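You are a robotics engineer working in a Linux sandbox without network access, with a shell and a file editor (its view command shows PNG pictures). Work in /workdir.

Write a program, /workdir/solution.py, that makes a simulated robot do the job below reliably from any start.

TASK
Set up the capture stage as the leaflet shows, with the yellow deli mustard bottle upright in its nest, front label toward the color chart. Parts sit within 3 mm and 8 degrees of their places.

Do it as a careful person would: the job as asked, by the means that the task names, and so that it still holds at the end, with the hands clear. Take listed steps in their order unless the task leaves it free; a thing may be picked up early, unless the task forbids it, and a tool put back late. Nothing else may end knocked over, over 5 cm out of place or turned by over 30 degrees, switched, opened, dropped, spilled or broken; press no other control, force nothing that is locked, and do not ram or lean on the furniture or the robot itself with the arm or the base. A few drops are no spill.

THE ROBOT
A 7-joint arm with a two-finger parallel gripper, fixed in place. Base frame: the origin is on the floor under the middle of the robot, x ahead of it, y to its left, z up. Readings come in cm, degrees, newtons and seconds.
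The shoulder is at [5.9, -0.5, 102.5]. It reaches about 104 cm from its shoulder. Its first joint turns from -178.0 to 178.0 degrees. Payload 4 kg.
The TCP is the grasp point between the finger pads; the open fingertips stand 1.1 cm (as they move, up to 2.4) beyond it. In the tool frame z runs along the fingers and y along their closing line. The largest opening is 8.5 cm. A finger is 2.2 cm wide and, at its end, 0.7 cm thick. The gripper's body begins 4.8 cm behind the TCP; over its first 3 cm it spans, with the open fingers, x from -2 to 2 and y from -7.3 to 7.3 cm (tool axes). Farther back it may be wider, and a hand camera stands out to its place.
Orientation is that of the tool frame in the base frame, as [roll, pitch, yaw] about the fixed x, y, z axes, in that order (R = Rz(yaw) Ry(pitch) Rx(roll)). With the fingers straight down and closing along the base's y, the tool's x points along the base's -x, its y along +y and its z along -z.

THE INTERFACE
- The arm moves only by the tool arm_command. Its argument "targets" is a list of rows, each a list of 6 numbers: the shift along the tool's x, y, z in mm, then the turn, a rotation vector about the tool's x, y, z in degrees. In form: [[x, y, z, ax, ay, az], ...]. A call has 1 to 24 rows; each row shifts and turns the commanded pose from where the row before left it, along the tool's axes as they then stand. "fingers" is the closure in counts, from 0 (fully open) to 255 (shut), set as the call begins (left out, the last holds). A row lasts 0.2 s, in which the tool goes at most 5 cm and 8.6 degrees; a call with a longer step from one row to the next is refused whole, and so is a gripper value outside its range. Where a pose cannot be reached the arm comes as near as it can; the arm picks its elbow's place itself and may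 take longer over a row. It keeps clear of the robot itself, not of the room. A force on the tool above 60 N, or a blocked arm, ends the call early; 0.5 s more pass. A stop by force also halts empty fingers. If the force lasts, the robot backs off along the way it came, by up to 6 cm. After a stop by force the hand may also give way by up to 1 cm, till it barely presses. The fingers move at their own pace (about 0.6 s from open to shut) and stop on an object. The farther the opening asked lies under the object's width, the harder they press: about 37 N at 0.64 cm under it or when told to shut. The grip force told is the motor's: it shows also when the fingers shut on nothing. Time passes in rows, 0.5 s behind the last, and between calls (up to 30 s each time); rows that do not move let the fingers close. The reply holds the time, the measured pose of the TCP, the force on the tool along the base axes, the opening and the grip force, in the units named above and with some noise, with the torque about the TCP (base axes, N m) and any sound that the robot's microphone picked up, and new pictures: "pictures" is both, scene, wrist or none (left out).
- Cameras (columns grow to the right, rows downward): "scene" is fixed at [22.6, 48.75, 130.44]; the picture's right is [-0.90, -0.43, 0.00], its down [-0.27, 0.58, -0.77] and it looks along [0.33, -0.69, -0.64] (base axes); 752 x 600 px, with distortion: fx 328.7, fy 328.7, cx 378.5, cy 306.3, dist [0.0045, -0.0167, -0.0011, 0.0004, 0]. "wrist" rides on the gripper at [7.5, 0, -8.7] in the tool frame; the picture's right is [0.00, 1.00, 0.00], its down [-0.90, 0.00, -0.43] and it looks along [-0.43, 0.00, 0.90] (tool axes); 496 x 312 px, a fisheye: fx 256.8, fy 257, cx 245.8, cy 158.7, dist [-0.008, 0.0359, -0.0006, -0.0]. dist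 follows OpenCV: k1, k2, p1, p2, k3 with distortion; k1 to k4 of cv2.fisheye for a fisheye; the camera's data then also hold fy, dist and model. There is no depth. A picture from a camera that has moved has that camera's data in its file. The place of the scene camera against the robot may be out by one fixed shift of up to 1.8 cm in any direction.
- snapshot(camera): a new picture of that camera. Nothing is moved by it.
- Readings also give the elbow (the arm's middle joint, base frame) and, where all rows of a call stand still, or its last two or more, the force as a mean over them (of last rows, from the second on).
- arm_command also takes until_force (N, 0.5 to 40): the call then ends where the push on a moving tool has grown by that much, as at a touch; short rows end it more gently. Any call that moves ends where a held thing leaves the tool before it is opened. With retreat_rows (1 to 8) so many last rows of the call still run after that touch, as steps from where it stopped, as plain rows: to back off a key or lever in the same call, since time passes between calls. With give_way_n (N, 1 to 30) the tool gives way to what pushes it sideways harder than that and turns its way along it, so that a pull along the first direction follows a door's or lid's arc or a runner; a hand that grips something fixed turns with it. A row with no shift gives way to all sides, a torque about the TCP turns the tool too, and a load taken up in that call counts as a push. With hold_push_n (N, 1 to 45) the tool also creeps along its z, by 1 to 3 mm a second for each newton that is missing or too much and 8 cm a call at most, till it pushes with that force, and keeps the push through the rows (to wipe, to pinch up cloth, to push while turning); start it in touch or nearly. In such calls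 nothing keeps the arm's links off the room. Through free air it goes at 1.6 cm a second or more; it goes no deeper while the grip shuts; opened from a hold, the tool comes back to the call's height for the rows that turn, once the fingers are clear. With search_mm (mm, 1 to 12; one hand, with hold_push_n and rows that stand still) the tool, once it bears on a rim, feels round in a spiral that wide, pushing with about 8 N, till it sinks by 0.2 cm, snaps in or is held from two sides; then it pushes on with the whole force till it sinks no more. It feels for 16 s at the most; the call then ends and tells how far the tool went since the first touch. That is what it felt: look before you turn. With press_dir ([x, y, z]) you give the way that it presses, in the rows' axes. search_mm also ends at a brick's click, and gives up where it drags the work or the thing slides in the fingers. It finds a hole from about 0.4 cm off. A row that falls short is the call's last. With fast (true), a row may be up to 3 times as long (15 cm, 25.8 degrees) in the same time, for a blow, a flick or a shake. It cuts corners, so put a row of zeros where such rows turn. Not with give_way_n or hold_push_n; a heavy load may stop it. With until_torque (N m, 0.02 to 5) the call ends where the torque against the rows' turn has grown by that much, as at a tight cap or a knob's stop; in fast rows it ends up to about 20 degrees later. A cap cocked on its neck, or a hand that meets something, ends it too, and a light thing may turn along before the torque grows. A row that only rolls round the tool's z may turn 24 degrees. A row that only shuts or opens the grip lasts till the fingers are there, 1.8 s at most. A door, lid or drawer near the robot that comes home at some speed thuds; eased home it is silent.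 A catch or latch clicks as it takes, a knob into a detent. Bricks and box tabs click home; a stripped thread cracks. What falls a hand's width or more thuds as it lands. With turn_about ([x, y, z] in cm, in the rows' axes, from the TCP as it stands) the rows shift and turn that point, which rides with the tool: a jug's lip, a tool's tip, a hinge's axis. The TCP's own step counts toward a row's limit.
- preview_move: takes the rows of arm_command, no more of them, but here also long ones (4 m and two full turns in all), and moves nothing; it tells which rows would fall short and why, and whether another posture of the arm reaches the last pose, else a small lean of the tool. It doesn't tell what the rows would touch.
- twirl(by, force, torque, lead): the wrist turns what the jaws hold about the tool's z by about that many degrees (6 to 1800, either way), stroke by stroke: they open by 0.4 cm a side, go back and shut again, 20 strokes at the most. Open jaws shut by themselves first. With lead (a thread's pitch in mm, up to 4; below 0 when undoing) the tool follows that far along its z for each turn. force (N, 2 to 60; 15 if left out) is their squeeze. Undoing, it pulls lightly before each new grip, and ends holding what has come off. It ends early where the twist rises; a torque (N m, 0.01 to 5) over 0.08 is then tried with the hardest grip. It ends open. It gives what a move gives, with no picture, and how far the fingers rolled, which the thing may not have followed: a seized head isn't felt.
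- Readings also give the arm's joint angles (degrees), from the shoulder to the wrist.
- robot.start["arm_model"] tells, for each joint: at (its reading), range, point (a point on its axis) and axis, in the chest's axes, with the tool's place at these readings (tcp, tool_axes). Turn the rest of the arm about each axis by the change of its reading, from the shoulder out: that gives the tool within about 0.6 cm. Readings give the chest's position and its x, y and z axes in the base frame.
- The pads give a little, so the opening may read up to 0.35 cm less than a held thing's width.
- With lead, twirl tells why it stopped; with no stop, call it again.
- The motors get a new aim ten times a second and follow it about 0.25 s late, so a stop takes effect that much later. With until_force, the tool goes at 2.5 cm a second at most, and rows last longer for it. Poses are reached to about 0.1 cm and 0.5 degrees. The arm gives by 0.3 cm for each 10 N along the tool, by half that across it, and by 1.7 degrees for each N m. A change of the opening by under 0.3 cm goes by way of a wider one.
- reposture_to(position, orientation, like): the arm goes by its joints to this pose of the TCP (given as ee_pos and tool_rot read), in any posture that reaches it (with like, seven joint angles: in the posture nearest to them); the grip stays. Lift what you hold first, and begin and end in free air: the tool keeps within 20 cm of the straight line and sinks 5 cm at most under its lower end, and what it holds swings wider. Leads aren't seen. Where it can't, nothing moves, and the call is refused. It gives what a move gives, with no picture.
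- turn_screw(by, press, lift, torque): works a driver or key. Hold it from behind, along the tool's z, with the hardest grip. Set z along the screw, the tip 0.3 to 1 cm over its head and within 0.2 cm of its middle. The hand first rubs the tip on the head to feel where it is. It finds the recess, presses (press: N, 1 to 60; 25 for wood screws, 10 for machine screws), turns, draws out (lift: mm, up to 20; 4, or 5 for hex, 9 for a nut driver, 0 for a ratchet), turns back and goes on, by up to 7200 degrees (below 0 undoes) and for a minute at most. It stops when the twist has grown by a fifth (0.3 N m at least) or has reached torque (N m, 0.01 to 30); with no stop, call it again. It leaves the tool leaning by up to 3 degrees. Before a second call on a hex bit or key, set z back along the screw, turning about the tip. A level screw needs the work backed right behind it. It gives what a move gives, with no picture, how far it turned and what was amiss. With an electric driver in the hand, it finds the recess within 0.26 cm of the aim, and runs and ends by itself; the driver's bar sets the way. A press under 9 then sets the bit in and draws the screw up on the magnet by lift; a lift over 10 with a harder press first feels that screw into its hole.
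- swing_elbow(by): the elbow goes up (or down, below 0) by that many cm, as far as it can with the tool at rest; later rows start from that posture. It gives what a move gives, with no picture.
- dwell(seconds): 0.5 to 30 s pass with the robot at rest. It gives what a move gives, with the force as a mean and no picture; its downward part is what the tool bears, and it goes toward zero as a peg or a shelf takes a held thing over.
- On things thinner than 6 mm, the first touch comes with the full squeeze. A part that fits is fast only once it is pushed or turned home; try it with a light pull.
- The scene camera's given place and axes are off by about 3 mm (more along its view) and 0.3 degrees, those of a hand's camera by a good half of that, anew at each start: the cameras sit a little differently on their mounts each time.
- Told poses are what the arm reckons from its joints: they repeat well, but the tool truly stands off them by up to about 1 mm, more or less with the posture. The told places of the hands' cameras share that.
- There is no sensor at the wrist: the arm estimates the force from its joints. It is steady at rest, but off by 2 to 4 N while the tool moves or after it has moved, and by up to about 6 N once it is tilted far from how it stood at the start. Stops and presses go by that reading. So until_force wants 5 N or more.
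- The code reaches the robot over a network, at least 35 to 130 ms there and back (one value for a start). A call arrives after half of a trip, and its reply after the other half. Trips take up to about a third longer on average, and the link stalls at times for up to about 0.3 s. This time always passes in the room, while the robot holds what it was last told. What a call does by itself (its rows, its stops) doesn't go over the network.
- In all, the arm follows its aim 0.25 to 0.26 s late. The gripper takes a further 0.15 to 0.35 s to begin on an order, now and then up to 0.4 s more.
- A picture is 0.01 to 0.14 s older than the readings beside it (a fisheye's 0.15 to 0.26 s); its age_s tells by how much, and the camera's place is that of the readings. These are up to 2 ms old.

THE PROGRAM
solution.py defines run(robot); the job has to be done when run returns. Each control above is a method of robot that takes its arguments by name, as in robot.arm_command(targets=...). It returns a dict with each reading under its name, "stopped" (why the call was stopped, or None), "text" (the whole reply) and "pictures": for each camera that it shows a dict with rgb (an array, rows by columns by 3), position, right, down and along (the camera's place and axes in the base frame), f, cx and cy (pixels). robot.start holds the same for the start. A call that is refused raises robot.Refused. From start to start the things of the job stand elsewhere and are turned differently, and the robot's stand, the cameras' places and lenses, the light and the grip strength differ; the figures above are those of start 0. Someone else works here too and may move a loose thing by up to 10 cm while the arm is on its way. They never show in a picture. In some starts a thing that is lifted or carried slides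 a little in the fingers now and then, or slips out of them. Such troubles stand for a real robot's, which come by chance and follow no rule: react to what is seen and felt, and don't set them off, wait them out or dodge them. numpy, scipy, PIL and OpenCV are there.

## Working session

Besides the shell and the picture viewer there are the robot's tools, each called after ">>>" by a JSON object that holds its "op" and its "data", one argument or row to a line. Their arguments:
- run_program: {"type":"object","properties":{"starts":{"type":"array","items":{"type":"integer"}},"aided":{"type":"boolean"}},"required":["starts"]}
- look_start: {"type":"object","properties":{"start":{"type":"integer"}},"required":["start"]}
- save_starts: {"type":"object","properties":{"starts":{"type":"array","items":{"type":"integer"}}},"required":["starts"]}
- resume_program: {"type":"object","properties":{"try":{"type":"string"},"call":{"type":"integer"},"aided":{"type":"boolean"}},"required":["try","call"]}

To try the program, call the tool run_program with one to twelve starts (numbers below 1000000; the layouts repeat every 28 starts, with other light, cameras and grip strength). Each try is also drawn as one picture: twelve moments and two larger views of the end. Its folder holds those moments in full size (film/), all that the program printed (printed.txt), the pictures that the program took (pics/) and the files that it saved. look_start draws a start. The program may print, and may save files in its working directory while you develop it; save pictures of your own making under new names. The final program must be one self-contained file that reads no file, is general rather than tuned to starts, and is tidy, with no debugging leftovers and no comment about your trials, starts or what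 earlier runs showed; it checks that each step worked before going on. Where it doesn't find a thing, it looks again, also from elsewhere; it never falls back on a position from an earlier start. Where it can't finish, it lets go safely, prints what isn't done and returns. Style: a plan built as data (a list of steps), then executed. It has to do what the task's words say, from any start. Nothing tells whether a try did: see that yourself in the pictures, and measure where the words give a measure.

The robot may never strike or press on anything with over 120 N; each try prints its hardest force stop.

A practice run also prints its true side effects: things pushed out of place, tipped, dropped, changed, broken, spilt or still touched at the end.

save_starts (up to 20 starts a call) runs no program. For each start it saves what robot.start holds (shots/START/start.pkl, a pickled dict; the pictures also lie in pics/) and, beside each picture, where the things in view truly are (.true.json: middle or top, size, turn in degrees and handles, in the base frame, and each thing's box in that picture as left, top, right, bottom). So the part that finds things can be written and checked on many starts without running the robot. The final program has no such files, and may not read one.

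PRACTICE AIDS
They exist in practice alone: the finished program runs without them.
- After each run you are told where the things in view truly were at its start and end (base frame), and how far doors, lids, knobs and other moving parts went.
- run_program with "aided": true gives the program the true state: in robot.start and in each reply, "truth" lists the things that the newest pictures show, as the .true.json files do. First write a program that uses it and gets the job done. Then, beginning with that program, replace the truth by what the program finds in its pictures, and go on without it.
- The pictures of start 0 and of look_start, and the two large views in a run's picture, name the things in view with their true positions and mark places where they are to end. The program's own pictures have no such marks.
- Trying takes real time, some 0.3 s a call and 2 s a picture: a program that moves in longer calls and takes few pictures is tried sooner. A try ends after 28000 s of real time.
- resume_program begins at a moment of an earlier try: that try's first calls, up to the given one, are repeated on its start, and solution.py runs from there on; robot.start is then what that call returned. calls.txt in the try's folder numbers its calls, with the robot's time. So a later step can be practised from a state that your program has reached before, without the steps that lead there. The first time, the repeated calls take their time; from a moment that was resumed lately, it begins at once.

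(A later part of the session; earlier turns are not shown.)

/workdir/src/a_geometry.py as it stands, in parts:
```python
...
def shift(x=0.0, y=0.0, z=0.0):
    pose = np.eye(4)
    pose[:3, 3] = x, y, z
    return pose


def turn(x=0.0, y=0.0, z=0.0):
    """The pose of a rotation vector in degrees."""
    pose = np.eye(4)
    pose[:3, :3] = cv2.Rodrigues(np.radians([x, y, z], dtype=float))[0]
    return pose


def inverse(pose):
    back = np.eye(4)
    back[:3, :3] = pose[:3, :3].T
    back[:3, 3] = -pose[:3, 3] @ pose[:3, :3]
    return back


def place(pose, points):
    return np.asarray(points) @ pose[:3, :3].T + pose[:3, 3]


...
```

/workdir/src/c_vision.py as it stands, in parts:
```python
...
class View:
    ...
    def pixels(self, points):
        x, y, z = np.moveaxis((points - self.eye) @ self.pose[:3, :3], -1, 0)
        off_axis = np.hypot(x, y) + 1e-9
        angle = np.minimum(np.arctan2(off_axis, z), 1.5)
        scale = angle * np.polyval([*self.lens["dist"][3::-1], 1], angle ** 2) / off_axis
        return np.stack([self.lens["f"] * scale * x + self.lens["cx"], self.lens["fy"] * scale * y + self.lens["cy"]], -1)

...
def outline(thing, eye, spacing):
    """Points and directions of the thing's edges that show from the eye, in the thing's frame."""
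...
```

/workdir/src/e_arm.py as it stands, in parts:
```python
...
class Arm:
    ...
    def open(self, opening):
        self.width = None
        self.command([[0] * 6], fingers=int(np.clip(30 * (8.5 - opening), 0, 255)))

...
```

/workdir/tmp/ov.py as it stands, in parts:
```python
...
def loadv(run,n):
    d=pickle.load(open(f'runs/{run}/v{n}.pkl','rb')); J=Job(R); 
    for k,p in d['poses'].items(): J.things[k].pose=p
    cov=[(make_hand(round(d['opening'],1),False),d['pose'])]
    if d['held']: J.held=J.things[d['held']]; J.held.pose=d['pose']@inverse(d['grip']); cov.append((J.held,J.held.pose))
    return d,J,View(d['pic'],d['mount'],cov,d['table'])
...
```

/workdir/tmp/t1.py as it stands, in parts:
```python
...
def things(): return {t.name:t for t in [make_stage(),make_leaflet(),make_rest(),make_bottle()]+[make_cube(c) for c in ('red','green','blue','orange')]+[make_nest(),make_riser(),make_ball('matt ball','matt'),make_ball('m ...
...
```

```bash
cd /workdir && cat src/f_job.py tmp/dev.py
```

```text
# ---------------------------------------------------------------- the job

@dataclass
class Step:
    """A part, the place of its origin on the stage, and how far it slides down into that place."""
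    part: str
    place: tuple
    depth: float


# The stage's x runs to the right and its y to the back, as seen from the arrow at its front.
PLAN = [Step("riser", (0, -0.5, PLATE), 1.2),
        Step("nest", (0, -0.5, PLATE + 3), 1.15),
        Step("matt ball", (-7.8, 8, PLATE), 1.7),
        Step("mirror ball", (7.8, 8, PLATE), 1.7),
        Step("orange cube", (-7.8, 2, PLATE), 1.1),
        Step("blue cube", (7.8, 2, PLATE), 1.1),
        Step("green cube", (7.8, -7.8, PLATE), 1.1),
        Step("red cube", (-7.8, -7.8, PLATE), 1.1),
        Step("bottle", (0, -0.5, PLATE + 4.6), 1.5),
        Step("chart", (0, -7.8, PLATE), 1.0)]

HIGH = 107.0
HOME = hand_pose((46, 14, HIGH), 10, (0, 28))
# (ahead, left, lean) of the hand, from the stage's middle, for a first and for a second look over the table
ROUNDS = [[(-16, 32, 25), (-6, 20, 42), (-6, -20, 42), (-16, -32, 25), (-16, 0, 25)],
          [(-14, -18, 15), (-2, -34, 35), (-2, 0, 35), (-2, 36, 35), (-14, 46, 20), (-14, 18, 15)]]
FOUND = 0.5                                        # the likeness at which a thing counts as seen
NUDGES = [(0, 0), (0, 0), *((radius * np.cos(angle), radius * np.sin(angle))
                            for radius, first in ((0.18, 0), (0.33, 0.5)) for angle in first + np.arange(6) * np.pi / 3)]


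def gap(thing, a, b):
    """How far apart two poses of the thing are, in cm and in degrees."""
    apart = np.linalg.norm(place(a, thing.middle) - place(b, thing.middle))
    if not thing.symmetry:
        return apart, angle_between(a[:3, 2], b[:3, 2])
    return apart, min(np.linalg.norm(turn_of(inverse(a) @ twin)) for twin in twins(thing, b))


class Job:
    def __init__(self, robot):
        self.arm = Arm(robot)
        things = [make_stage(), make_leaflet(), make_board(), make_rest(), make_bottle(), make_chart(),
                  *map(make_cube, ("red", "green", "blue", "orange")), make_nest(), make_riser(),
                  make_ball("matt ball", "matt"), make_ball("mirror ball", "shiny")]
        self.things = {thing.name: thing for thing in things}
        self.stage = self.things["stage"]
        self.mount, self.table_colour, self.table = np.eye(4), None, None
        self.held = self.grip = None               # the part in the hand, and the hand's pose in its frame
        self.seated = set()
        self.rounds = itertools.cycle(ROUNDS)

    def others(self, *but):
        return [thing for thing in self.things.values() if thing.pose is not None and thing not in (*but, self.held)]

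    # -------- getting about

    def travel(self, pose):
        """Goes up, across and down to the pose, clear of everything."""
        points, lowest = hand_points(round(self.arm.opening, 1)), 0.0
        if self.held:
            points = np.vstack([points, place(inverse(self.grip), spread_points(self.held.solids, 0.8))])
        elif np.linalg.norm(pose[:2, 3] - self.arm.pose[:2, 3]) > 12:
            lowest = TABLE + 14
        legs = Room(self.others()).route(self.arm.pose, pose, self.arm.roll, points, lowest)
        if legs is None:
            raise Trouble("there is no clear way")
        for leg in legs:
            if not np.allclose(leg[-1], self.arm.pose, atol=0.03):
                self.arm.sweep(leg)

    def rise(self):
        """Lifts the empty hand high above everything and brings the arm into an easy posture."""
        start = self.arm.pose
        self.arm.sweep([within_reach(pose) for pose in line(start, shift(z=max(0, HIGH - start[2, 3])) @ start, self.arm.roll)])
        if self.arm.is_awkward() or abs(self.arm.roll) > 175:
            self.arm.straighten(HOME)

    # -------- looking

    def look(self):
        picture = self.arm.picture()
        covers = [(make_hand(round(self.arm.opening, 1), False), self.arm.pose)]
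        if self.held:
            covers.append((self.held, self.arm.pose @ inverse(self.grip)))
        return View(picture, self.mount, covers, self.table_colour)

    def look_at(self, point, side=None, unlike=(), distance=26):
        """A look at the point from a free place: from the given side or its opposite, and unlike the earlier views."""
        room, options = Room(self.others()), []
        for spin, lean in itertools.product(range(0, 360, 20), (-15, 0, 12, 25, 40, 55)):
            hand = hand_pose((0, 0, 0), spin, (0, lean))
            ray = (hand @ LENS @ turn(x=8))[:3, 2]
            eye = point - distance * ray
            pose = shift(*eye - (hand @ LENS)[:3, 3]) @ hand
            cost = strain(pose) + abs(wrap(spin - spin_and_lean(self.arm.pose)[0])) / 200 + abs(lean - 12) / 60
            cost += 0 if side is None else -6 * abs(ray @ side)
            cost += sum(4 * ramp(angle_between(ray, point - view.eye), 45, 0) for view in unlike)
            cost += 5 * any(thing.blocks(thing.pose, eye, (point - 5 * ray)[None], 1.0, 1.0)[0] for thing in self.others())
            options.append((cost, pose))
        for cost, pose in sorted(options, key=lambda option: option[0]):
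            if cost < np.inf and room.clearance(place(pose, hand_points(8.5))) > 2.5:
                self.travel(pose)
                return self.look()
        raise Trouble("there is no free place to look from")

    def look_round(self):
        """Pictures of the whole table from high up; each round is taken from other places than the last."""
        self.rise()
        middle = HOME[:3, 3] + [14, 0, 0] if self.stage.pose is None else self.stage.pose[:3, 3]
        views = []
        for ahead, left, lean in next(self.rounds):
            position = middle[0] + ahead, middle[1] + left, HIGH
            self.arm.go(within_reach(hand_pose(position, heading(position) / 2, (0, lean))))
            views.append(self.look())
        return views

    def search(self, thing, survey):
        """Seeks the thing in the survey's views and notes where it is. False if it is not there."""
        others, rest, like = self.others(thing), self.things["parts rest"].pose, 0
        if thing.name == "chart" and rest is not None:
            poses = [settle(thing, rest @ shift(end, 0, 0.9), survey.views, others) for end in (-6, 6)]
            like, pose = max(((likeness(thing, pose, survey.views, others), pose) for pose in poses), key=lambda find: find[0])
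        if like < 0.35:
            like, pose = survey.best(thing, others, np.arange(-130, -49, 4) if thing.name == "leaflet" else None)
            if like < (0.35 if thing.deck else FOUND):
                return False
        thing.pose = pose
        if thing.prints:
            thing.pose, thing.lead = facing(thing, pose, survey.views, others)
        return True

    def take_stock(self):
        """Finds all the things, and calibrates the camera on the stage's grid."""
        self.rise()
        self.arm.straighten(HOME)
        views = [self.look()]
        self.search(self.stage, Survey(views))
        for _ in ROUNDS:
            views += self.look_round()
            self.table = Survey(views)
            for thing in self.things.values():
                if thing.pose is None or thing is self.stage:
                    self.search(thing, self.table)
            if all(thing.pose is not None for thing in self.things.values()):
                break
        if self.stage.pose is None:
            raise Trouble("the stage is not to be seen")
        self.table_colour = np.median([view.table_colour for view in views], axis=0)
        middle = place(self.stage.pose, PLATE * UP)
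        for spin in (95, -95):
            self.travel(hand_pose((*middle[:2] - 4 * unit(middle[:2]), TABLE + 23), heading(middle) + spin, (0, 5)))
            views.append(self.look())
        self.mount = calibrate(self.stage, views, self.others(self.stage))
        self.stage.pose, _ = facing(self.stage, self.stage.pose, views, self.others(self.stage))
        for thing in self.others(self.stage):
            thing.pose = settle(thing, thing.pose, views, self.others(thing))

    def confirm(self, part, views):
        """Measures the part anew, where it was or nearby. False if the views do not show it."""
        others = self.others(part)
        pose = settle(part, part.pose, views, others)
        like = likeness(part, pose, views, others)
        if like < FOUND + 0.15:
            x, y, _ = place(part.pose, part.middle)
            other_like, other_pose = Survey(views, ((x - 16, x + 16), (y - 16, y + 16))).best(part, others)
            if other_like > max(like + 0.1, FOUND):
                like, pose = other_like, other_pose
                if part.prints:
                    pose, part.lead = facing(part, pose, views, others)
        if like > FOUND:
            part.pose = pose
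        return like > FOUND

    def find(self, part):
        """Looks for a part that is not where it was thought to be: first round that place, then all over the table."""
        if part.pose is not None:
            views = []
            for _ in range(2):
                views.append(self.look_at(place(part.pose, part.middle), unlike=views, distance=32))
                if self.confirm(part, views):
                    return
        part.pose = None
        for _ in ROUNDS:
            if self.search(part, Survey(self.look_round())):
                return
        raise Trouble("it is not to be seen")

    def read_prints(self, part):
        """Makes sure which way the part's printed side faces."""
        views = []
        while part.prints and part.lead < 0.3:
            if len(views) == 3:
                raise Trouble("its front cannot be told from its back")
            views.append(self.look_at(place(part.pose, part.middle), part.pose[:3, 1], views))
            if not self.confirm(part, views):
                self.find(part)
                views = []
                continue
            part.pose, part.lead = facing(part, part.pose, views, self.others(part))

    def measure_grip(self, view):
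        """Measures how the part sits in the fingers."""
        part, hand = self.held, self.arm.pose
        pose, pads = hand @ inverse(self.grip), hand @ shift(z=1)
        firm = fit(part, pose, [view], [], np.array([0.3, 0.1, 0.01, 0.3, 1, 2]), pads, (5, 3, 2, 1.5))
        slid = fit(part, pose, [view], [], np.array([1, 0.1, 1, 0.5, 8, 2]), pads, (14, 10, 7, 4, 2.5, 1.5))
        firm_like, slid_like = (edge_likeness(part, pose, [view], []) for pose in (firm, slid))
        pose = slid if slid_like > firm_like + 0.08 else firm
        if max(firm_like, slid_like) > 0.3:
            self.grip = inverse(pose) @ hand
            view.covers[-1] = part, pose
        return max(firm_like, slid_like) > 0.3

    def measure_stage(self, view):
        pose = fit(self.stage, self.stage.pose, [view], self.others(self.stage), np.array([0.2, 0.2, 0.02, 0, 0, 1]), reaches=(6, 4, 2.5, 1.5))
        for part in self.seated:
            part.pose = pose @ inverse(self.stage.pose) @ part.pose
        self.stage.pose = pose

    def sits(self, step, views):
        """Whether the views show the step's part in its place."""
        part, goal = self.things[step.part], self.goal(step)
        others = self.others(part)
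        pose = fit(part, goal, views, others, np.array([0.5, 0.5, 0.01, 0, 0, 5 if part.symmetry else 0]), reaches=(5, 3, 2, 1.5))
        apart, turned = gap(part, pose, goal)
        return apart < 0.3 and turned < 7 and likeness(part, pose, views, others) > 0.35

    # -------- handling

    def goal(self, step):
        return self.stage.pose @ shift(*step.place)

    def pick(self, part, move):
        """Takes the part. False if it turned out to be elsewhere, so that the move must be planned anew."""
        planned = part.pose
        self.arm.open(move.width + PICK_GAP)
        self.travel(shift(z=APPROACH) @ planned @ move.grip)
        if not self.confirm(part, [self.look()]):
            self.find(part)
            return False
        apart, turned = gap(part, part.pose, planned)
        if apart > 0.6 or turned > 10:
            return False
        part.pose = min(twins(part, part.pose), key=lambda twin: np.linalg.norm(turn_of(inverse(planned) @ twin)))
        grasp = part.pose @ move.grip
        self.arm.go(shift(z=APPROACH - 0.8) @ grasp)
        if not (self.arm.feel(shift(z=0.8) @ grasp, 0.5) and self.arm.feel(grasp, 0.3)):
            self.arm.go(shift(z=APPROACH) @ self.arm.pose)
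            raise Trouble("the fingers met something on their way down")
        self.arm.close()
        if not -0.55 < self.arm.opening - move.width < 0.4:
            self.let_go(max(move.width, self.arm.opening) + PICK_GAP)
            raise Trouble("the fingers did not close on it as they should")
        self.held, self.grip, self.arm.width = part, inverse(part.pose) @ self.arm.pose, self.arm.opening
        self.seated.discard(part)
        self.arm.go(shift(z=2.5) @ self.arm.pose, 0.7)
        self.measure_grip(self.look())
        return True

    def let_go(self, opening):
        if self.held:
            self.held.pose = self.arm.pose @ inverse(self.grip)
        self.held = None
        self.arm.open(opening)
        self.arm.go(shift(z=2) @ self.arm.pose, 0.7)
        self.arm.go(within_reach(shift(z=APPROACH - 2) @ self.arm.pose))

    def insert(self, step, goal):
        """Lines the held part up over its place by sight and slides it home, feeling for the way if it is blocked."""
        on_stage, hover = inverse(self.stage.pose) @ goal, step.depth + 1.0
        self.travel(shift(z=hover) @ goal @ self.grip)
        for nudge in NUDGES:
            for _ in range(3):
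                view = self.look()
                self.measure_grip(view)
                self.measure_stage(view)
                home = shift(*nudge) @ self.stage.pose @ on_stage @ self.grip
                left = inverse(self.arm.pose) @ shift(z=hover) @ home
                if np.linalg.norm(left[:3, 3]) < 0.4 and np.linalg.norm(turn_of(left)) < 3:
                    break
                self.arm.go(shift(z=hover) @ home, 1.0)
            self.arm.go(shift(z=step.depth + 0.6) @ home, 0.3)
            for height in (step.depth + 0.25, -0.15):
                if not self.arm.feel(shift(z=height) @ home, 0.2):
                    break
            if self.arm.pose[2, 3] - home[2, 3] < 0.35:
                return
            self.arm.go(shift(z=hover) @ home, 0.7)
        raise Trouble("it does not go into its place")

    def set_down(self, goal):
        """Stands the held part on the table and lets go of it."""
        self.travel(shift(z=2) @ goal @ self.grip)
        self.measure_grip(self.look())
        self.arm.go(shift(z=0.8) @ goal @ self.grip, 0.7)
        self.arm.feel(shift(z=-0.4) @ goal @ self.grip, 0.15, 7)
        part = self.held
        self.let_go(self.arm.width + PICK_GAP)
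        part.pose = goal
        if not self.confirm(part, [self.look()]):
            self.find(part)

    def free_spots(self, part, avoid):
        """Bare places within easy reach to stand the part on, the best first; `avoid` is a point to keep away from."""
        cells = self.table.cells[::4, ::4].reshape(-1, 3) + TABLE * UP
        bare = ndimage.distance_transform_edt(np.pad(self.table.bare, 1))[1:-1:4, 1:-1:4].ravel() * CELL
        room = np.min([thing.distance(thing.pose, cells + UP) for thing in self.others(part)], axis=0)
        size = np.linalg.norm(part.corners[:, :2], axis=1).max()
        cost = (8 * ramp(room - size, 10, 2) + 8 * ramp(np.linalg.norm(cells - avoid, axis=1), 32, 15)
                + abs(np.linalg.norm((cells - SHOULDER)[:, :2], axis=1) - 48) / 5 + np.linalg.norm(cells - part.pose[:3, 3], axis=1) / 15)
        spots = []
        for k in np.argsort(cost):
            if min(bare[k], room[k]) > size + 2 and all(np.linalg.norm(cells[k] - spot) > 8 for spot in spots):
                spots.append(cells[k])
        return spots[:4]

    def move_aside(self, part, avoid, goals=None):
        """A move that stands the part on a free spot; with `goals`, so that it is easily brought to them from there."""
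        room, best = Room(self.others(part)), None
        for spot in self.free_spots(part, avoid):
            for angle in range(0, 360 // part.symmetry, 30) if part.symmetry else [0]:
                pose = shift(*spot) @ turn(z=angle)
                move = best_move(part, part.pose, twins(part, pose), room, APPROACH, best.cost if best else np.inf)
                onward = move and goals and best_move(part, pose, goals, room, APPROACH, best.cost - move.cost if best else np.inf)
                if move and (onward or not goals):
                    move.cost += onward.cost if goals else 0
                    best = move
            if best:
                return best
        return None

    def next_move(self, step):
        """What to move next for this step, how, and whether that brings the step's part home."""
        part, rise = self.things[step.part], step.depth + 1.5
        goals = twins(part, self.goal(step))
        direct = best_move(part, part.pose, goals, Room(self.others(part)), rise)
        limit = direct.cost - 9 if direct else np.inf
        if limit > 0:
            loose = [thing for thing in self.others(part, *self.seated) if thing.holds and thing.name != "chart"]
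            for thing in loose:
                near = min((part.pose[:3, 3], goals[0][:3, 3]), key=lambda point: np.linalg.norm(point - thing.pose[:3, 3]))
                if np.linalg.norm(near - thing.pose[:3, 3]) < 25 and best_move(part, part.pose, goals, Room(self.others(part, thing)), rise, limit):
                    move = self.move_aside(thing, near)
                    if move:
                        return thing, move, False
            move = self.move_aside(part, self.stage.pose[:3, 3], goals) if part.name != "chart" else None
            if move and move.cost < limit:
                return part, move, False
        if direct is None:
            raise Trouble("there is no way to grip it and bring it to its place")
        return part, direct, True

    def attempt(self, step):
        """One move toward the step. True when its part is seen to sit in its place."""
        part = self.things[step.part]
        if part.pose is None:
            self.find(part)
        self.read_prints(part)
        moved, move, final = self.next_move(step)
        if not self.pick(moved, move):
            return False
        if not final:
            self.set_down(move.goal)
            return False
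        self.insert(step, move.goal)
        self.let_go(move.width + RELEASE_GAP)
        views = [self.look()]
        while not self.sits(step, views):
            if len(views) == 3:
                self.find(part)
                return False
            views.append(self.look_at(place(part.pose, part.middle), unlike=views))
        part.pose = self.goal(step)
        self.seated.add(part)
        return True

    def recover(self):
        """After trouble: stands what is still held on the table, or finds what has slipped out."""
        part = self.held
        if part and self.arm.width:
            room = Room(self.others())
            part.pose = self.arm.pose @ inverse(self.grip)
            poses = [shift(*spot) @ turn(z=angle) for spot in self.free_spots(part, self.stage.pose[:3, 3]) for angle in ANY_WAY]
            self.set_down(min(poses, key=lambda pose: room.cost(pose @ self.grip, 8.5, APPROACH)))
        elif part:
            self.let_go(8.5)
            x, y, _ = part.pose[:3, 3]
            part.pose = shift(x, y, TABLE) @ turn(z=heading(part.pose[:3, 0]))
            part.lead = 0.0
            self.find(part)
        if self.arm.is_awkward():
            self.rise()

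    def carry_out(self, step):
        for _ in range(8):
            try:
                self.recover()
                if self.attempt(step):
                    return True
            except (Trouble, self.arm.robot.Refused) as trouble:
                print(f"{step.part}: {trouble}")
        return False


def run(robot):
    job = Job(robot)
    job.take_stock()
    for step in PLAN:
        if not job.carry_out(step):
            print("Not done:", step.part)
            break
    job.rise()


# ---- development logging
import pickle, time, sys, traceback
NAMES={'capture stage':'stage','riser block':'riser','bottle nest':'nest','deli mustard bottle':'bottle','color chart':'chart','matt reference ball':'matt ball','mirror reference ball':'mirror ball','plywood parts rest':'parts rest','small marker board':'marker board','capture stage leaflet':'leaflet',**{f'{c} marker cube':f'{c} cube' for c in ('red','green','blue','orange')}}
np.set_printoptions(suppress=True,linewidth=200,precision=2)
LOG=open('log.txt','w'); D=dict(n=0,truth={},job=None,calls=0)
def log(*a): print(f"[{D['calls']} {D['job'].arm.reading['t']:.0f}s]",*a,file=LOG,flush=True)
def terr(t,pose):
    T=D['truth'].get(t.name)
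    if T is None or pose is None: return ''
    per=360/max(t.symmetry,1); ey=(heading(pose[:,0])-T['yaw']+per/2)%per-per/2 if t.symmetry else 0
    return f"err {(place(pose,t.middle)-T['centre'])} yaw {ey:.1f} tilt {angle_between(pose[:3,2],UP):.1f}/{T['tilt']}"
def hook(cls,name,after):
    f=getattr(cls,name)
    def g(self,*a,**k):
        try: r=f(self,*a,**k)
        except Exception as e:
            if not getattr(e,'logged',0): log('EXC in',name,repr(e),D['job'].arm.reading['text'][:300].replace('\n',' | ')); e.logged=1
            raise
        after(self,r,*a,**k); return r
    setattr(cls,name,g)
def _look(self,v):
    D['n']+=1; r=self.arm.reading; D['truth']={NAMES.get(t['name'],t['name']):t for t in r.get('truth',[])}
    pickle.dump(dict(pic=v.lens,pose=self.arm.pose,opening=self.arm.opening,truth=D['truth'],mount=self.mount,table=v.table_colour,held=self.held and self.held.name,grip=self.grip,poses={n:t.pose for n,t in self.things.items()},call=D['calls']),open(f"v{D['n']}.pkl",'wb'))
    log('look',D['n'],self.arm.pose[:3,3],'J',np.round(r['joint angles']).astype(int),'op',r['opening'])
hook(Job,'look',_look)
def _cmd(self,r,rows,**k):
    D['calls']+=1
    if self.reading['stopped'] : log('STOP',self.reading['stopped'],self.pose[:3,3],self.reading['wrist_force'])
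    for key in ('sound','sounds'):
        if self.reading.get(key): log('SOUND',self.reading[key])
hook(Arm,'command',_cmd)
def _str(self,r,pose): D['calls']+=1; log('straighten',self.reading['joint angles'])
hook(Arm,'straighten',_str)
hook(Arm,'feel',lambda s,r,pose,*a,**k: log('  feel',r,s.pose[:3,3]-pose[:3,3],turn_of(s.pose@inverse(pose)),'F',s.reading['wrist_force']))
hook(Arm,'close',lambda s,r: log('  closed',s.opening,s.reading['grip_force']))
hook(Job,'search',lambda s,r,t,sv: log('search',t.name,r,t.pose is not None and f"{t.pose[:3,3]} like {likeness(t,t.pose,sv.views,s.others(t)):.2f} lead {t.lead:.2f}"))
hook(Job,'confirm',lambda s,r,t,vs: log('confirm',t.name,r,t.pose[:3,3],f"like {likeness(t,t.pose,vs,s.others(t)):.2f}",terr(t,t.pose)))
hook(Job,'take_stock',lambda s,r: log('mount',s.mount[:3,3],turn_of(s.mount),'stage',s.stage.pose[:3,3],heading(s.stage.pose[:,0])))
def _mg(s,r,v):
    p=s.arm.pose@inverse(s.grip); q=inverse(s.grip)
    log('  grip',r,f"like {likeness(s.held,p,[v],[]):.2f}",'in tool',place(q,s.held.middle),terr(s.held,p))
hook(Job,'measure_grip',_mg)
hook(Job,'measure_stage',lambda s,r,v: log('  stage',s.stage.pose[:3,3],f'{heading(s.stage.pose[:,0]):.2f}'))
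def _nm(s,r,step):
    t,m,final=r; a=spin_and_lean(t.pose@m.grip); b=spin_and_lean(m.goal@m.grip)
    log('MOVE',t.name,final,f'cost {m.cost:.1f} w {m.width} spin {a[0]:.0f}->{b[0]:.0f} lean {a[1]}->{b[1]}',t.pose[:3,3],'->',m.goal[:3,3])
hook(Job,'next_move',_nm)
def _sits(s,r,step,vs):
    t=s.things[step.part]; g=s.goal(step); p=fit(t,g,vs,s.others(t),np.array([0.5,0.5,0.01,0,0,5 if t.symmetry else 0]),reaches=(5,3,2,1.5))
    log('SITS',t.name,r,np.array(gap(t,p,g)),f"like {likeness(t,p,vs,s.others(t)):.2f}",terr(t,g))
hook(Job,'sits',_sits)
hook(Job,'__init__',lambda s,r,robot: D.update(job=s))
_run=run
def run(robot):
    t0=time.process_time()
    try: _run(robot)
    except Exception: traceback.print_exc(file=LOG); print(traceback.format_exc()[-600:])
    log('END cpu',round(time.process_time()-t0)); LOG.close()
```

```bash
cd /workdir && ls runs runs/013_start0 | head -60; cat tmp/base.py tmp/ov.py; sed -n 1,80p tmp/v0.py; grep -n "bottle" runs/013_start0/log.txt | cut -c1-200 | head -40
```

```text
runs:
002_start1
004_start4
005_start18
006_start4
007_start4
008_start4
009_start4
010_start4
011_start0
011_start11
011_start13
011_start14
011_start17
011_start21
011_start22
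011_start25
011_start5
011_start7
011_start8
011_start9
012_start0
013_start0

runs/013_start0:
calls.txt
film
film.png
log.txt
pics
printed.txt
solution.py
v1.pkl
v10.pkl
v11.pkl
v12.pkl
v13.pkl
v14.pkl
v15.pkl
v16.pkl
v17.pkl
v18.pkl
v19.pkl
v2.pkl
v20.pkl
v21.pkl
v22.pkl
v23.pkl
v24.pkl
v25.pkl
v26.pkl
v27.pkl
v28.pkl
v29.pkl
v3.pkl
v30.pkl
v31.pkl
v32.pkl
v33.pkl
v34.pkl
import pickle,glob,time
for f in sorted(glob.glob('src/*.py')): exec(compile(open(f).read(),f,'exec'))
NAMES={'capture stage':'stage','riser block':'riser','bottle nest':'nest','deli mustard bottle':'bottle','color chart':'chart','matt reference ball':'matt ball','mirror reference ball':'mirror ball','plywood parts rest':'parts rest','small marker board':'marker board','capture stage leaflet':'leaflet',**{f'{c} marker cube':f'{c} cube' for c in ('red','green','blue','orange')}}
def tpose(t): return shift(*t['centre'][:2],t['foot_top_z'][0])@turn(z=t['yaw'])
GOOD=(0,5,8,9,11,13,14,17,21,22)
def ld(s,n,run='011'): return pickle.load(open(f'runs/{run}_start{s}/{n}.pkl','rb'))
exec(open('tmp/base.py').read())
import sys
class R: start=None
def loadv(run,n):
    d=pickle.load(open(f'runs/{run}/v{n}.pkl','rb')); J=Job(R); 
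    for k,p in d['poses'].items(): J.things[k].pose=p
    cov=[(make_hand(round(d['opening'],1),False),d['pose'])]
    if d['held']: J.held=J.things[d['held']]; J.held.pose=d['pose']@inverse(d['grip']); cov.append((J.held,J.held.pose))
    return d,J,View(d['pic'],d['mount'],cov,d['table'])
if __name__=='__main__':
    ims=[]
    for a in sys.argv[2:]:
        n,name=(a+':').split(':')[:2]; d,J,v=loadv(sys.argv[1],n)
        im=v.lens['rgb'][:,:,::-1].copy()
        if not name: ims.append(cv2.copyMakeBorder(cv2.resize(im,(400,252)),74,74,0,0,0)); cv2.putText(ims[-1],a,(5,20),0,.6,(0,255,255),1); continue
        t=[x for k,x in J.things.items() if k.startswith(name)][0]; oth=J.others(t)
        P,G,off,w=v.marks(t,t.pose,2.5,oth); uv=v.pixels(P); al=v.pixels(place(t.pose,t.corners)); c=(al.min(0)+al.max(0))/2; size=max(np.ptp(al,axis=0).max()*1.3,110); sc=400/size
        M=np.array([[sc,0,200-c[0]*sc],[0,sc,200-c[1]*sc]]); im=cv2.warpAffine(im,M,(400,400),flags=cv2.INTER_CUBIC)
        for p,o,ww in zip((uv-c)*sc+200,off,w): cv2.circle(im,tuple(p.round().astype(int)),1,(0,200,0) if ww>.25 and abs(o)<1.3 else (0,0,255),-1)
        e=np.mean(np.minimum(2*w,1)*ramp(abs(off),2,.7)); cols={k:np.mean(v.shows(t,t.pose,k,*s,oth)).round(2) for k,s in skin(t).items()}
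        cv2.putText(im,f'{a} e{e:.2f} '+' '.join(f'{k} {x:.2f}' for k,x in cols.items()),(5,20),0,.5,(0,255,255),1); ims.append(im)
    cols=min(4,len(ims))
    while len(ims)%cols: ims.append(ims[0]*0)
    cv2.imwrite('tmp/a.png',np.vstack([np.hstack(ims[i:i+cols]) for i in range(0,len(ims),cols)]))
exec(open('src/a_geometry.py').read())
import pickle,json
class View:
    def __init__(self,pic,mount=np.eye(4)):
        self.lens=pic
        u,_,v=np.linalg.svd(np.array([pic['right'],pic['down'],pic['along']]).T)
        self.told=shift(*pic['position']); self.told[:3,:3]=u@v
        self.pose=self.told@mount
        self.rgb=cv2.GaussianBlur(pic['rgb'].astype(np.float32),(0,0),.6)/150
        r,g,b=self.rgb.transpose(2,0,1)
        self.F=np.dstack([(r+g+b)/3,1.2*(r-g),1.2*(b-(r+g)/2)])
    @property
    def eye(self): return self.pose[:3,3]
    def pixels(self,P):
        x,y,z=np.moveaxis((np.asarray(P)-self.eye)@self.pose[:3,:3],-1,0); k=self.lens['dist']
        if self.lens['model']=='fisheye':
            r=np.hypot(x,y)+1e-9;t=np.arctan2(r,z);s=t*np.polyval([*k[3::-1],1],t*t)/r;u,v=x*s,y*s
        else:
            a,b=x/z,y/z;r2=a*a+b*b;s=np.polyval([k[4],k[1],k[0],1],r2)
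            u=a*s+2*k[2]*a*b+k[3]*(r2+2*a*a);v=b*s+k[2]*(r2+2*b*b)+2*k[3]*a*b
        return np.stack([self.lens['f']*u+self.lens['cx'],self.lens['fy']*v+self.lens['cy']],-1)
def sample(im,uv):
    uv=uv.astype(np.float32); return cv2.remap(im,uv[...,0],uv[...,1],cv2.INTER_CUBIC,borderMode=cv2.BORDER_REPLICATE)
def visible(solids,eye,spacing):
    out=[]
    for s in solids:
        p,d,b=s.edges(eye,spacing)
        if not len(p): continue
        ok=np.ones(len(p),bool)
        for o in solids:
            if o is s: continue
            if s.smooth and o.smooth:
                n=unit(np.cross(d,p-eye)); n*=np.sign(((p-s.middle)*n).sum(1))[:,None]
                ok&=~o.blocks(eye,p+.02*n,np.inf)
            else: ok&=~o.blocks(eye,p,.999,-.005)
        out.append((p[ok],d[ok]))
    return np.vstack([o[0] for o in out]),np.vstack([o[1] for o in out])
def find(view,P,D,rad):
    uv=view.pixels(P); t=unit(view.pixels(P+.02*D)-uv); n=t[:,::-1]*[1,-1]
    o=np.arange(-rad-1,rad+1.01,.5)
    pr=np.mean([sample(view.F,uv[:,None]+o[:,None]*n[:,None]+a*t[:,None]) for a in (-1.2,0,1.2)],0)
    g=np.linalg.norm(pr[:,2:]-pr[:,:-2],axis=2); a,b,c=g[:,:-2],g[:,1:-1],g[:,2:]
    off=o[2:-2]+.25*(a-c)/np.minimum(a-2*b+c,-1e-9)
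    w=np.where((b>=a)&(b>=c),b/(b+.06)*np.exp(-.5*(o[2:-2]/(.7*rad))**2),0)
    k=w.argmax(1);i=np.arange(len(k)); st=np.where(w[i,k]>0,b[i,k],0)
    ok=(st>.015)&(uv[:,0]>3)&(uv[:,1]>3)&(uv[:,0]<view.rgb.shape[1]-4)&(uv[:,1]<view.rgb.shape[0]-4)
    return uv,n,np.where(ok,off[i,k],0),np.where(ok,st/(st+.06),0)
def fitdims(model,x0,views,rads=(4,3,2,2,1.5,1.5),prior=None,spacing=.1):
    """model(x,i)->list of world solids for view i"""
    x=np.array(x0,float)
    for rad in rads:
        A=[];B=[];Wt=[]
        for i,v in enumerate(views):
            S=model(x,i); P,D=visible(S,v.eye,spacing)
            uv,n,off,w=find(v,P,D,rad); J=np.zeros((len(P),len(x)))
            for j in range(len(x)):
                y=x.copy(); y[j]+=.01
                P2,D2=visible(model(y,i),v.eye,spacing/2); u2=v.pixels(P2); t2=unit(v.pixels(P2+.02*D2)-u2); n2=t2[:,::-1]*[1,-1]
                dd=np.linalg.norm(P[:,None]-P2[None],axis=2)+(1-abs(D@D2.T))*3; k=dd.argmin(1)
                J[:,j]=np.where(dd.min(1)<spacing,((u2[k]-uv)*n2[k]).sum(1)*np.sign((n*n2[k]).sum(1))/.01,0)
            A.append(J);B.append(off);Wt.append(w)
        A=np.vstack(A);B=np.concatenate(B);Wt=np.concatenate(Wt); dx=np.zeros(len(x))
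        pr=np.ones(len(x))*3 if prior is None else 1/np.array(prior)**2
        for _ in range(8):
            w=Wt/(1+((B-A@dx)/(rad/4))**2); dx=np.linalg.solve(A.T@(A*w[:,None])+np.diag(pr),A.T@(w*B)+pr*(x0-x))
        x+=dx
    print('fit',x.round(3),'res',np.median(abs(B-A@dx)[Wt>0]).round(2))
    return x
def draw(view,solids,sc=4,size=150,spacing=.1):
    P,D=visible(solids,view.eye,spacing); uv=view.pixels(P); c=((uv.min(0)+uv.max(0))/2).astype(int)-size//2
    M=np.array([[sc,0,-c[0]*sc],[0,sc,-c[1]*sc]],float)
    im=cv2.warpAffine(view.lens['rgb'][:,:,::-1].copy(),M,(int(size*sc),)*2,flags=cv2.INTER_CUBIC)
    for p in (uv-c)*sc: cv2.circle(im,tuple(p.round().astype(int)),0,(0,0,255),-1)
    return im[::-1,::-1].copy()
X4=np.load('tmp/x4.npy'); M4=shift(*X4[7:10])@turn(*np.degrees(X4[4:7]))
def load(r,n,m=M4): return View(pickle.load(open(f'runs/{r}/{n}.pkl','rb'))['pic'],m)
def sq(h,z): return [[a*h,b*h,z] for a in (-1,1) for b in (-1,1)]
13:[14 28s] search bottle True [67.29 33.03 74.4 ] like 0.80 lead 0.60
158:[215 343s] MOVE bottle True cost 0.7 w 3.66 spin 36->92 lean [-0. 10.]->[ 0. 10.] [67.43 32.73 74.4 ] -> [59.57 10.78 79.99]
160:[220 350s] confirm bottle True [67.48 32.81 74.4 ] like 0.70 err [-0.02  0.11  0.  ] yaw -3.1 tilt 0.0/0
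263:[317 499s] confirm bottle True [ 45.95 -38.    74.  ] like 0.70 err [-0.15  0.1   0.  ] yaw 1.4 tilt 0.0/0
265:[319 507s] MOVE bottle True cost 0.4 w 3.66 spin 1->-88 lean [ 0. -0.]->[-0.  0.] [ 45.95 -38.    74.  ] -> [59.51 10.98 79.98]
267:[323 514s] confirm bottle True [ 46.28 -38.03  74.  ] like 0.70 err [0.18 0.07 0.  ] yaw -2.1 tilt 0.0/0
273:[334 532s] confirm bottle True [ 46.08 -38.08  74.  ] like 0.85 err [-0.02  0.02  0.  ] yaw -0.6 tilt 0.0/0
275:[337 538s] confirm bottle True [ 46.12 -37.9   74.  ] like 0.74 err [0.02 0.2  0.  ] yaw -3.0 tilt 0.0/0
276:[337 538s] MOVE bottle True cost 0.4 w 3.66 spin -2->-88 lean [0. 0.]->[-0.  0.] [ 46.12 -37.9   74.  ] -> [59.51 10.98 79.98]
278:[341 544s] confirm bottle True [ 46.3  -38.12  74.  ] like 0.68 err [ 0.2  -0.02  0.  ] yaw 0.9 tilt 0.0/0
290:[359 572s] SITS bottle True [0.11 2.08] like 0.68 err [-0.02 -0.21 -0.02] yaw 0.3 tilt 0.0/0
```

View /workdir/start0/pics/000_scene.png

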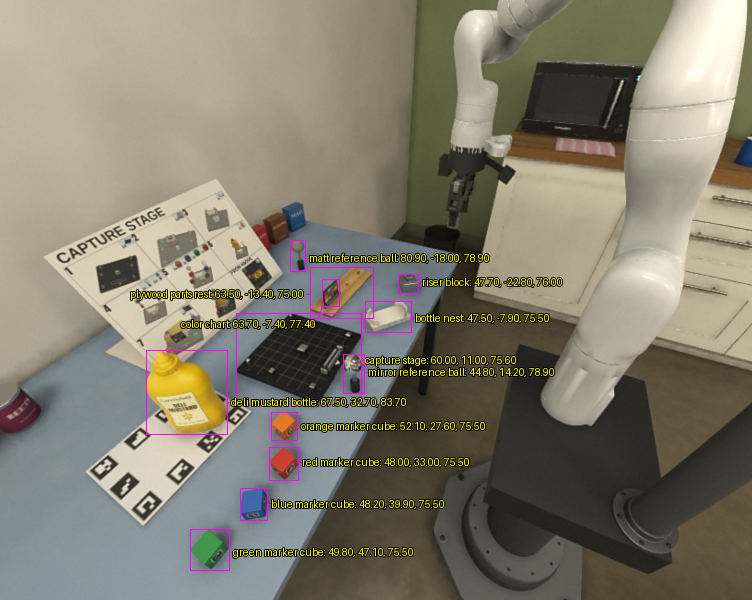

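View /workdir/runs/013_start0/film.png

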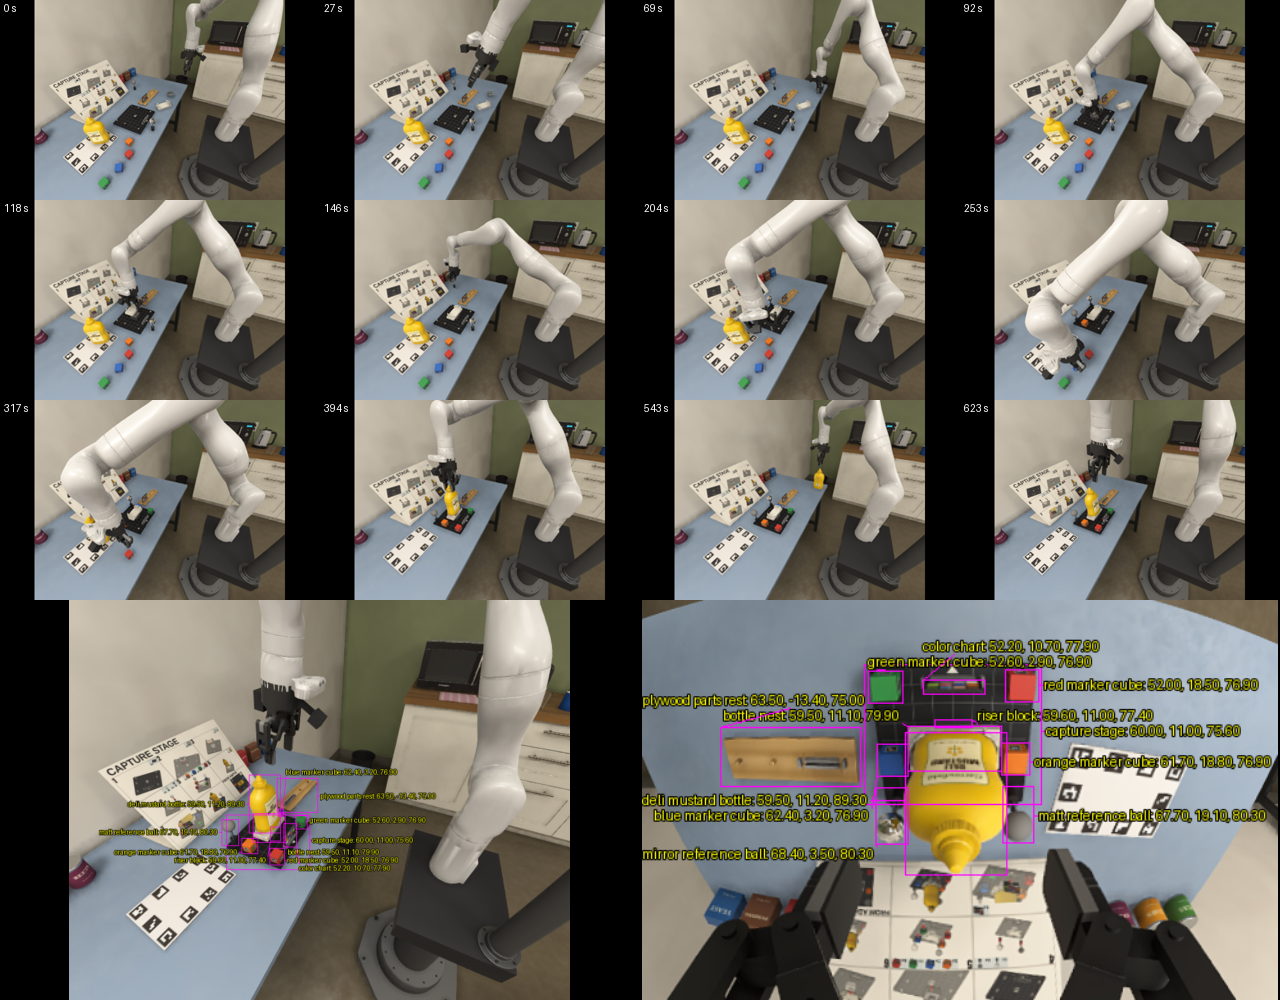

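```bash
cd /workdir && sed -n '158,182p;258,310p' runs/013_start0/log.txt | cut -c1-210; cat runs/013_start0/printed.txt
```

```text
[215 343s] MOVE bottle True cost 0.7 w 3.66 spin 36->92 lean [-0. 10.]->[ 0. 10.] [67.43 32.73 74.4 ] -> [59.57 10.78 79.99]
[220 350s] look 44 [67.23 32.48 96.7 ] J [26 51 -2 42  0 77  8] op 5.28
[220 350s] confirm bottle True [67.48 32.81 74.4 ] like 0.70 err [-0.02  0.11  0.  ] yaw -3.1 tilt 0.0/0
[222 354s]   feel True [ 0.02  0.01 -0.03] [-0.06 -0.27 -0.24] F [-1.2, -0.1, -0.9]
[223 355s]   feel True [ 0.01 -0.04  0.03] [0.11 0.19 0.23] F [-0.7, 0.0, -0.6]
[225 357s]   closed 3.68 36.5
[227 360s] look 45 [67.21 32.63 94.28] J [27 52 -2 46  0 73  5] op 3.68
[227 360s]   grip True like 0.88 in tool [-1.01 -0.05  7.67] err [0.04 0.07 0.35] yaw -2.3 tilt 0.1/0
[231 366s] look 46 [59.7  10.42 99.5 ] J [ -3  35 -16  69  -1  76  82] op 3.68
[231 366s]   grip True like 0.92 in tool [-0.92  0.    7.67] err [-0.02  0.13  0.38] yaw -0.5 tilt 0.3/0
[231 366s]   stage [60.   11.   73.99] -87.86
[233 368s]   feel True [-0.03  0.03  0.12] [ 0.   -0.14  0.05] F [-0.8, 0.6, -4.8]
[234 372s] STOP stopped in row 11: the force on the tool changed by as much as was asked; the commanded pose now lies on the row's line, as far along as the tool got [59.53 10.59 97.4 ] [-0.8, 0.1, -2.4]
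[234 372s]   feel False [-0.01  0.01  0.54] [ 0.1  -0.14  0.05] F [-0.8, 0.1, -2.4]
[236 374s] look 47 [59.55 10.65 99.47] J [ -3  35 -16  70  -1  75  81] op 3.68
[236 374s]   grip True like 0.92 in tool [-0.93  0.03  7.67] err [-0.05  0.14  0.35] yaw -0.5 tilt 0.2/0
[236 374s]   stage [60.01 11.02 73.99] -87.77
[238 377s]   feel True [-0.02  0.01 -0.04] [-0.05 -0.18 -0.19] F [-1.4, -0.3, -4.3]
[239 379s]   feel True [0.07 0.04 0.51] [0.15 0.02 0.25] F [-2.9, -0.7, 4.0]
[241 382s] look 48 [59.51 10.53 99.04] J [ -3  35 -16  70  -1  75  81] op 3.68
[241 382s]   grip True like 0.92 in tool [-0.92  0.01  7.67] err [-0.04  0.17  0.33] yaw -0.3 tilt 0.2/0
[241 382s]   stage [60.01 11.01 73.99] -87.77
[243 384s] look 49 [59.71 10.54 99.5 ] J [ -3  35 -16  69   0  75  80] op 3.68
[243 384s]   grip True like 0.92 in tool [-0.91  0.02  7.67] err [-0.    0.22  0.38] yaw -0.7 tilt 0.3/0
[243 384s]   stage [60.   11.02 73.99] -87.77
[311 492s] look 63 [ 46.33 -38.02  93.11] J [ -19   48   47   67  -27   82 -122] op 3.68
[311 492s]   grip True like 0.89 in tool [-0.58  0.1   7.72] err [-0.13  0.04  0.38] yaw -0.3 tilt 1.0/1
[313 495s] STOP stopped in row 7: the force on the tool changed by as much as was asked; the commanded pose now lies on the row's line, as far along as the tool got [ 46.24 -38.09  91.42] [0.4, 0.8, -2.9]
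[313 495s]   feel False [ 0.01 -0.03  0.78] [ 0.12 -0.12 -0.2 ] F [0.4, 0.8, -2.9]
[317 499s] look 64 [ 46.22 -38.02  96.38] J [ -19   45   49   65  -27   85 -121] op 5.31
[317 499s] confirm bottle True [ 45.95 -38.    74.  ] like 0.70 err [-0.15  0.1   0.  ] yaw 1.4 tilt 0.0/0
[319 507s] straighten [21.5, -2.0, -2.1, 111.0, 8.8, 44.2, -18.4]
[319 507s] MOVE bottle True cost 0.4 w 3.66 spin 1->-88 lean [ 0. -0.]->[-0.  0.] [ 45.95 -38.    74.  ] -> [59.51 10.98 79.98]
[323 514s] look 65 [ 45.98 -37.95  96.25] J [-30  38  26  71 -16  75  57] op 5.31
[323 514s] confirm bottle True [ 46.28 -38.03  74.  ] like 0.70 err [0.18 0.07 0.  ] yaw -2.1 tilt 0.0/0
[325 518s]   feel True [ 0.04  0.08 -0.04] [-0.01 -0.4   0.14] F [-0.3, -0.8, 0.2]
[326 519s]   feel True [-0.04  0.03  0.01] [-0.2   0.01 -0.36] F [-0.7, -2.1, 0.8]
[328 521s]   closed 3.68 36.7
[328 524s] EXC in command Slipped('it slipped in the fingers') t: 523.5 | ee_pos: [46.31, -38.12, 94.4] | tool_rot: [179.9, -0.2, -2.5] | wrist_force: [-1.5, 0.8, 6.9] | torque: [0.07, -0.25, -0.2] | opening: 1
[334 532s] look 66 [ 43.96 -38.08 105.24] J [-36  26  24  74 -21  76  61] op 8.51
[334 532s] confirm bottle True [ 46.08 -38.08  74.  ] like 0.85 err [-0.02  0.02  0.  ] yaw -0.6 tilt 0.0/0
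[337 538s] look 67 [ 46.87 -33.66  98.81] J [-24  28  12  82   9  64 111] op 8.51
[337 538s] confirm bottle True [ 46.12 -37.9   74.  ] like 0.74 err [0.02 0.2  0.  ] yaw -3.0 tilt 0.0/0
[337 538s] MOVE bottle True cost 0.4 w 3.66 spin -2->-88 lean [0. 0.]->[-0.  0.] [ 46.12 -37.9   74.  ] -> [59.51 10.98 79.98]
[341 544s] look 68 [ 46.14 -37.9   96.23] J [-30  38  26  71 -16  75  53] op 5.31
[341 544s] confirm bottle True [ 46.3  -38.12  74.  ] like 0.68 err [ 0.2  -0.02  0.  ] yaw 0.9 tilt 0.0/0
[343 548s]   feel True [-0.01  0.04  0.03] [0.1  0.   0.04] F [-2.0, -1.4, -1.3]
[344 549s]   feel True [ 0.02  0.04 -0.02] [-0.    0.    0.04] F [-1.3, -1.3, -0.8]
[346 551s]   closed 3.68 36.4
[348 554s] look 69 [ 46.27 -38.11  93.72] J [-30  39  24  73 -16  71  57] op 3.68
[348 554s]   grip True like 0.84 in tool [-0.07 -0.04  7.69] err [0.11 0.03 0.33] yaw 0.4 tilt 0.7/0
[352 561s] look 70 [59.54 10.79 99.51] J [ 33  38  43  69 -26  82 -80] op 3.68
[352 561s]   grip True like 0.75 in tool [-0.1   0.06  7.69] err [-0.04 -0.12  0.32] yaw -0.2 tilt 0.2/1
[352 561s]   stage [59.98 11.01 73.98] -87.74
[354 564s]   feel True [-0.02  0.04  0.02] [ 0.2  -0.32  0.17] F [-0.8, 0.8, -2.8]
[355 566s]   feel True [ 0.01 -0.01  0.46] [-0.13  0.16  0.17] F [-1.5, -0.1, 4.0]
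[359 572s] look 71 [ 59.51  10.75 101.81] J [ 32  38  43  66 -25  86 -80] op 4.45
[359 572s] SITS bottle True [0.11 2.08] like 0.68 err [-0.02 -0.21 -0.02] yaw 0.3 tilt 0.0/0
[363 579s] look 72 [59.42 -8.98 92.87] J [  19   37   55   93  -48   61 -110] op 4.45
[363 579s] confirm chart True [63.63 -7.41 74.9 ] like 0.73 err [-0.07 -0.01 -0.  ] yaw 180.0 tilt 0.0/0
[363 579s] MOVE chart True cost 5.0 w 6.4 spin 178->-178 lean [ -0. -10.]->[  0. -10.] [63.63 -7.41 74.9 ] -> [52.19 10.7  75.38]
[367 584s] look 73 [63.09 -7.37 83.79] J [  23   52   56   89  -54   57 -134] op 8.03
[367 584s] confirm chart True [63.72 -7.37 74.9 ] like 0.63 err [ 0.02  0.03 -0.  ] yaw -0.1 tilt 0.0/0
[369 587s]   feel True [-0.07 -0.01 -0.04] [-0.1  0.  -0.1] F [-0.9, -0.5, -0.6]
[370 589s]   feel True [0.02 0.02 0.04] [ 0.39 -0.11  0.38] F [-1.7, -0.7, -1.4]
[372 591s]   closed 6.4 36.7
[374 594s] look 74 [63.18 -7.3  81.33] J [  22   54   54   90  -57   55 -132] op 6.4
[374 594s]   grip True like 0.85 in tool [-0.32  0.03  1.53] err [ 0.06  0.02 -0.02] yaw 0.6 tilt 0.8/0
[380 611s] look 75 [51.52 10.65 81.35] J [  8  34  -9 110  16  27 154] op 6.4
[380 611s]   grip True like 0.87 in tool [-0.37  0.05  1.53] err [0.13 0.03 0.  ] yaw 0.2 tilt 0.1/1
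[380 611s]   stage [60.12 11.03 73.98] -87.88
[382 614s]   feel True [ 0.03 -0.01 -0.01] [ 0.3   0.26 -0.49] F [0.0, 0.4, 0.9]
[383 616s]   feel True [0.02 0.01 0.2 ] [ 0.02 -0.24  0.06] F [2.0, 0.5, 2.8]
[387 621s] look 76 [51.67 10.61 84.23] J [  6  32 -12 109  15  32 154] op 7.3
[387 621s] SITS chart True [0.02 0.53] like 0.66 err [ 0.13  0.04 -0.02] yaw 0.1 tilt 0.0/0
[388 623s] END cpu 24
bottle: it does not go into its place
bottle: it slipped in the fingers
```

```bash
cd /workdir && cat > tmp/b1.py <<'E'
exec(open('tmp/ov.py').read().split("if __name__")[0])
ims=[]
for n in (44,45,46,65,69,71):
    d,J,v=loadv('013_start0',n); t=J.things['bottle']; T=d['truth']['deli mustard bottle'] if 'deli mustard bottle' in d['truth'] else d['truth']['bottle']
    print(n,T)
    pose=shift(*T['centre'])@turn(z=T['yaw'])@shift(z=-9.3)
    eye=place(inverse(pose),v.eye); P,Dr=outline(t,eye,.15); uv=v.pixels(place(pose,P))
    sc=2.6; c=(uv.min(0)+uv.max(0))/2
    M=np.array([[sc,0,300-c[0]*sc],[0,sc,300-c[1]*sc]]); im=cv2.warpAffine(v.lens['rgb'][:,:,::-1].copy(),M,(600,600),flags=cv2.INTER_CUBIC)
    for p in (uv-c)*sc+300: cv2.circle(im,tuple(p.round().astype(int)),1,(0,0,255),-1)
    ims.append(im)
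cv2.imwrite('tmp/a.png',np.vstack([np.hstack(ims[:3]),np.hstack(ims[3:])]))
E
python3 tmp/b1.py
```

```text
44 {'name': 'deli mustard bottle', 'centre': [67.5, 32.7, 83.7], 'size': [9.1, 5.5, 18.6], 'yaw': -144.0, 'tilt': 0, 'foot_top_z': [74.4, 93.0]}
45 {'name': 'deli mustard bottle', 'centre': [67.4, 32.8, 86.2], 'size': [9.1, 5.5, 18.6], 'yaw': -144.0, 'tilt': 0, 'foot_top_z': [76.9, 95.5]}
46 {'name': 'deli mustard bottle', 'centre': [59.7, 10.7, 91.4], 'size': [9.1, 5.5, 18.6], 'yaw': -86.0, 'tilt': 0, 'foot_top_z': [82.1, 100.7]}
65 {'name': 'deli mustard bottle', 'centre': [46.1, -38.1, 83.3], 'size': [9.1, 5.5, 18.6], 'yaw': 0.0, 'tilt': 0, 'foot_top_z': [74.0, 92.6]}
69 {'name': 'deli mustard bottle', 'centre': [46.1, -38.1, 85.7], 'size': [9.1, 5.5, 18.6], 'yaw': 1.0, 'tilt': 0, 'foot_top_z': [76.4, 95.0]}
71 {'name': 'deli mustard bottle', 'centre': [59.5, 11.2, 89.3], 'size': [9.1, 5.5, 18.6], 'yaw': -88.0, 'tilt': 0, 'foot_top_z': [80.0, 98.6]}
```

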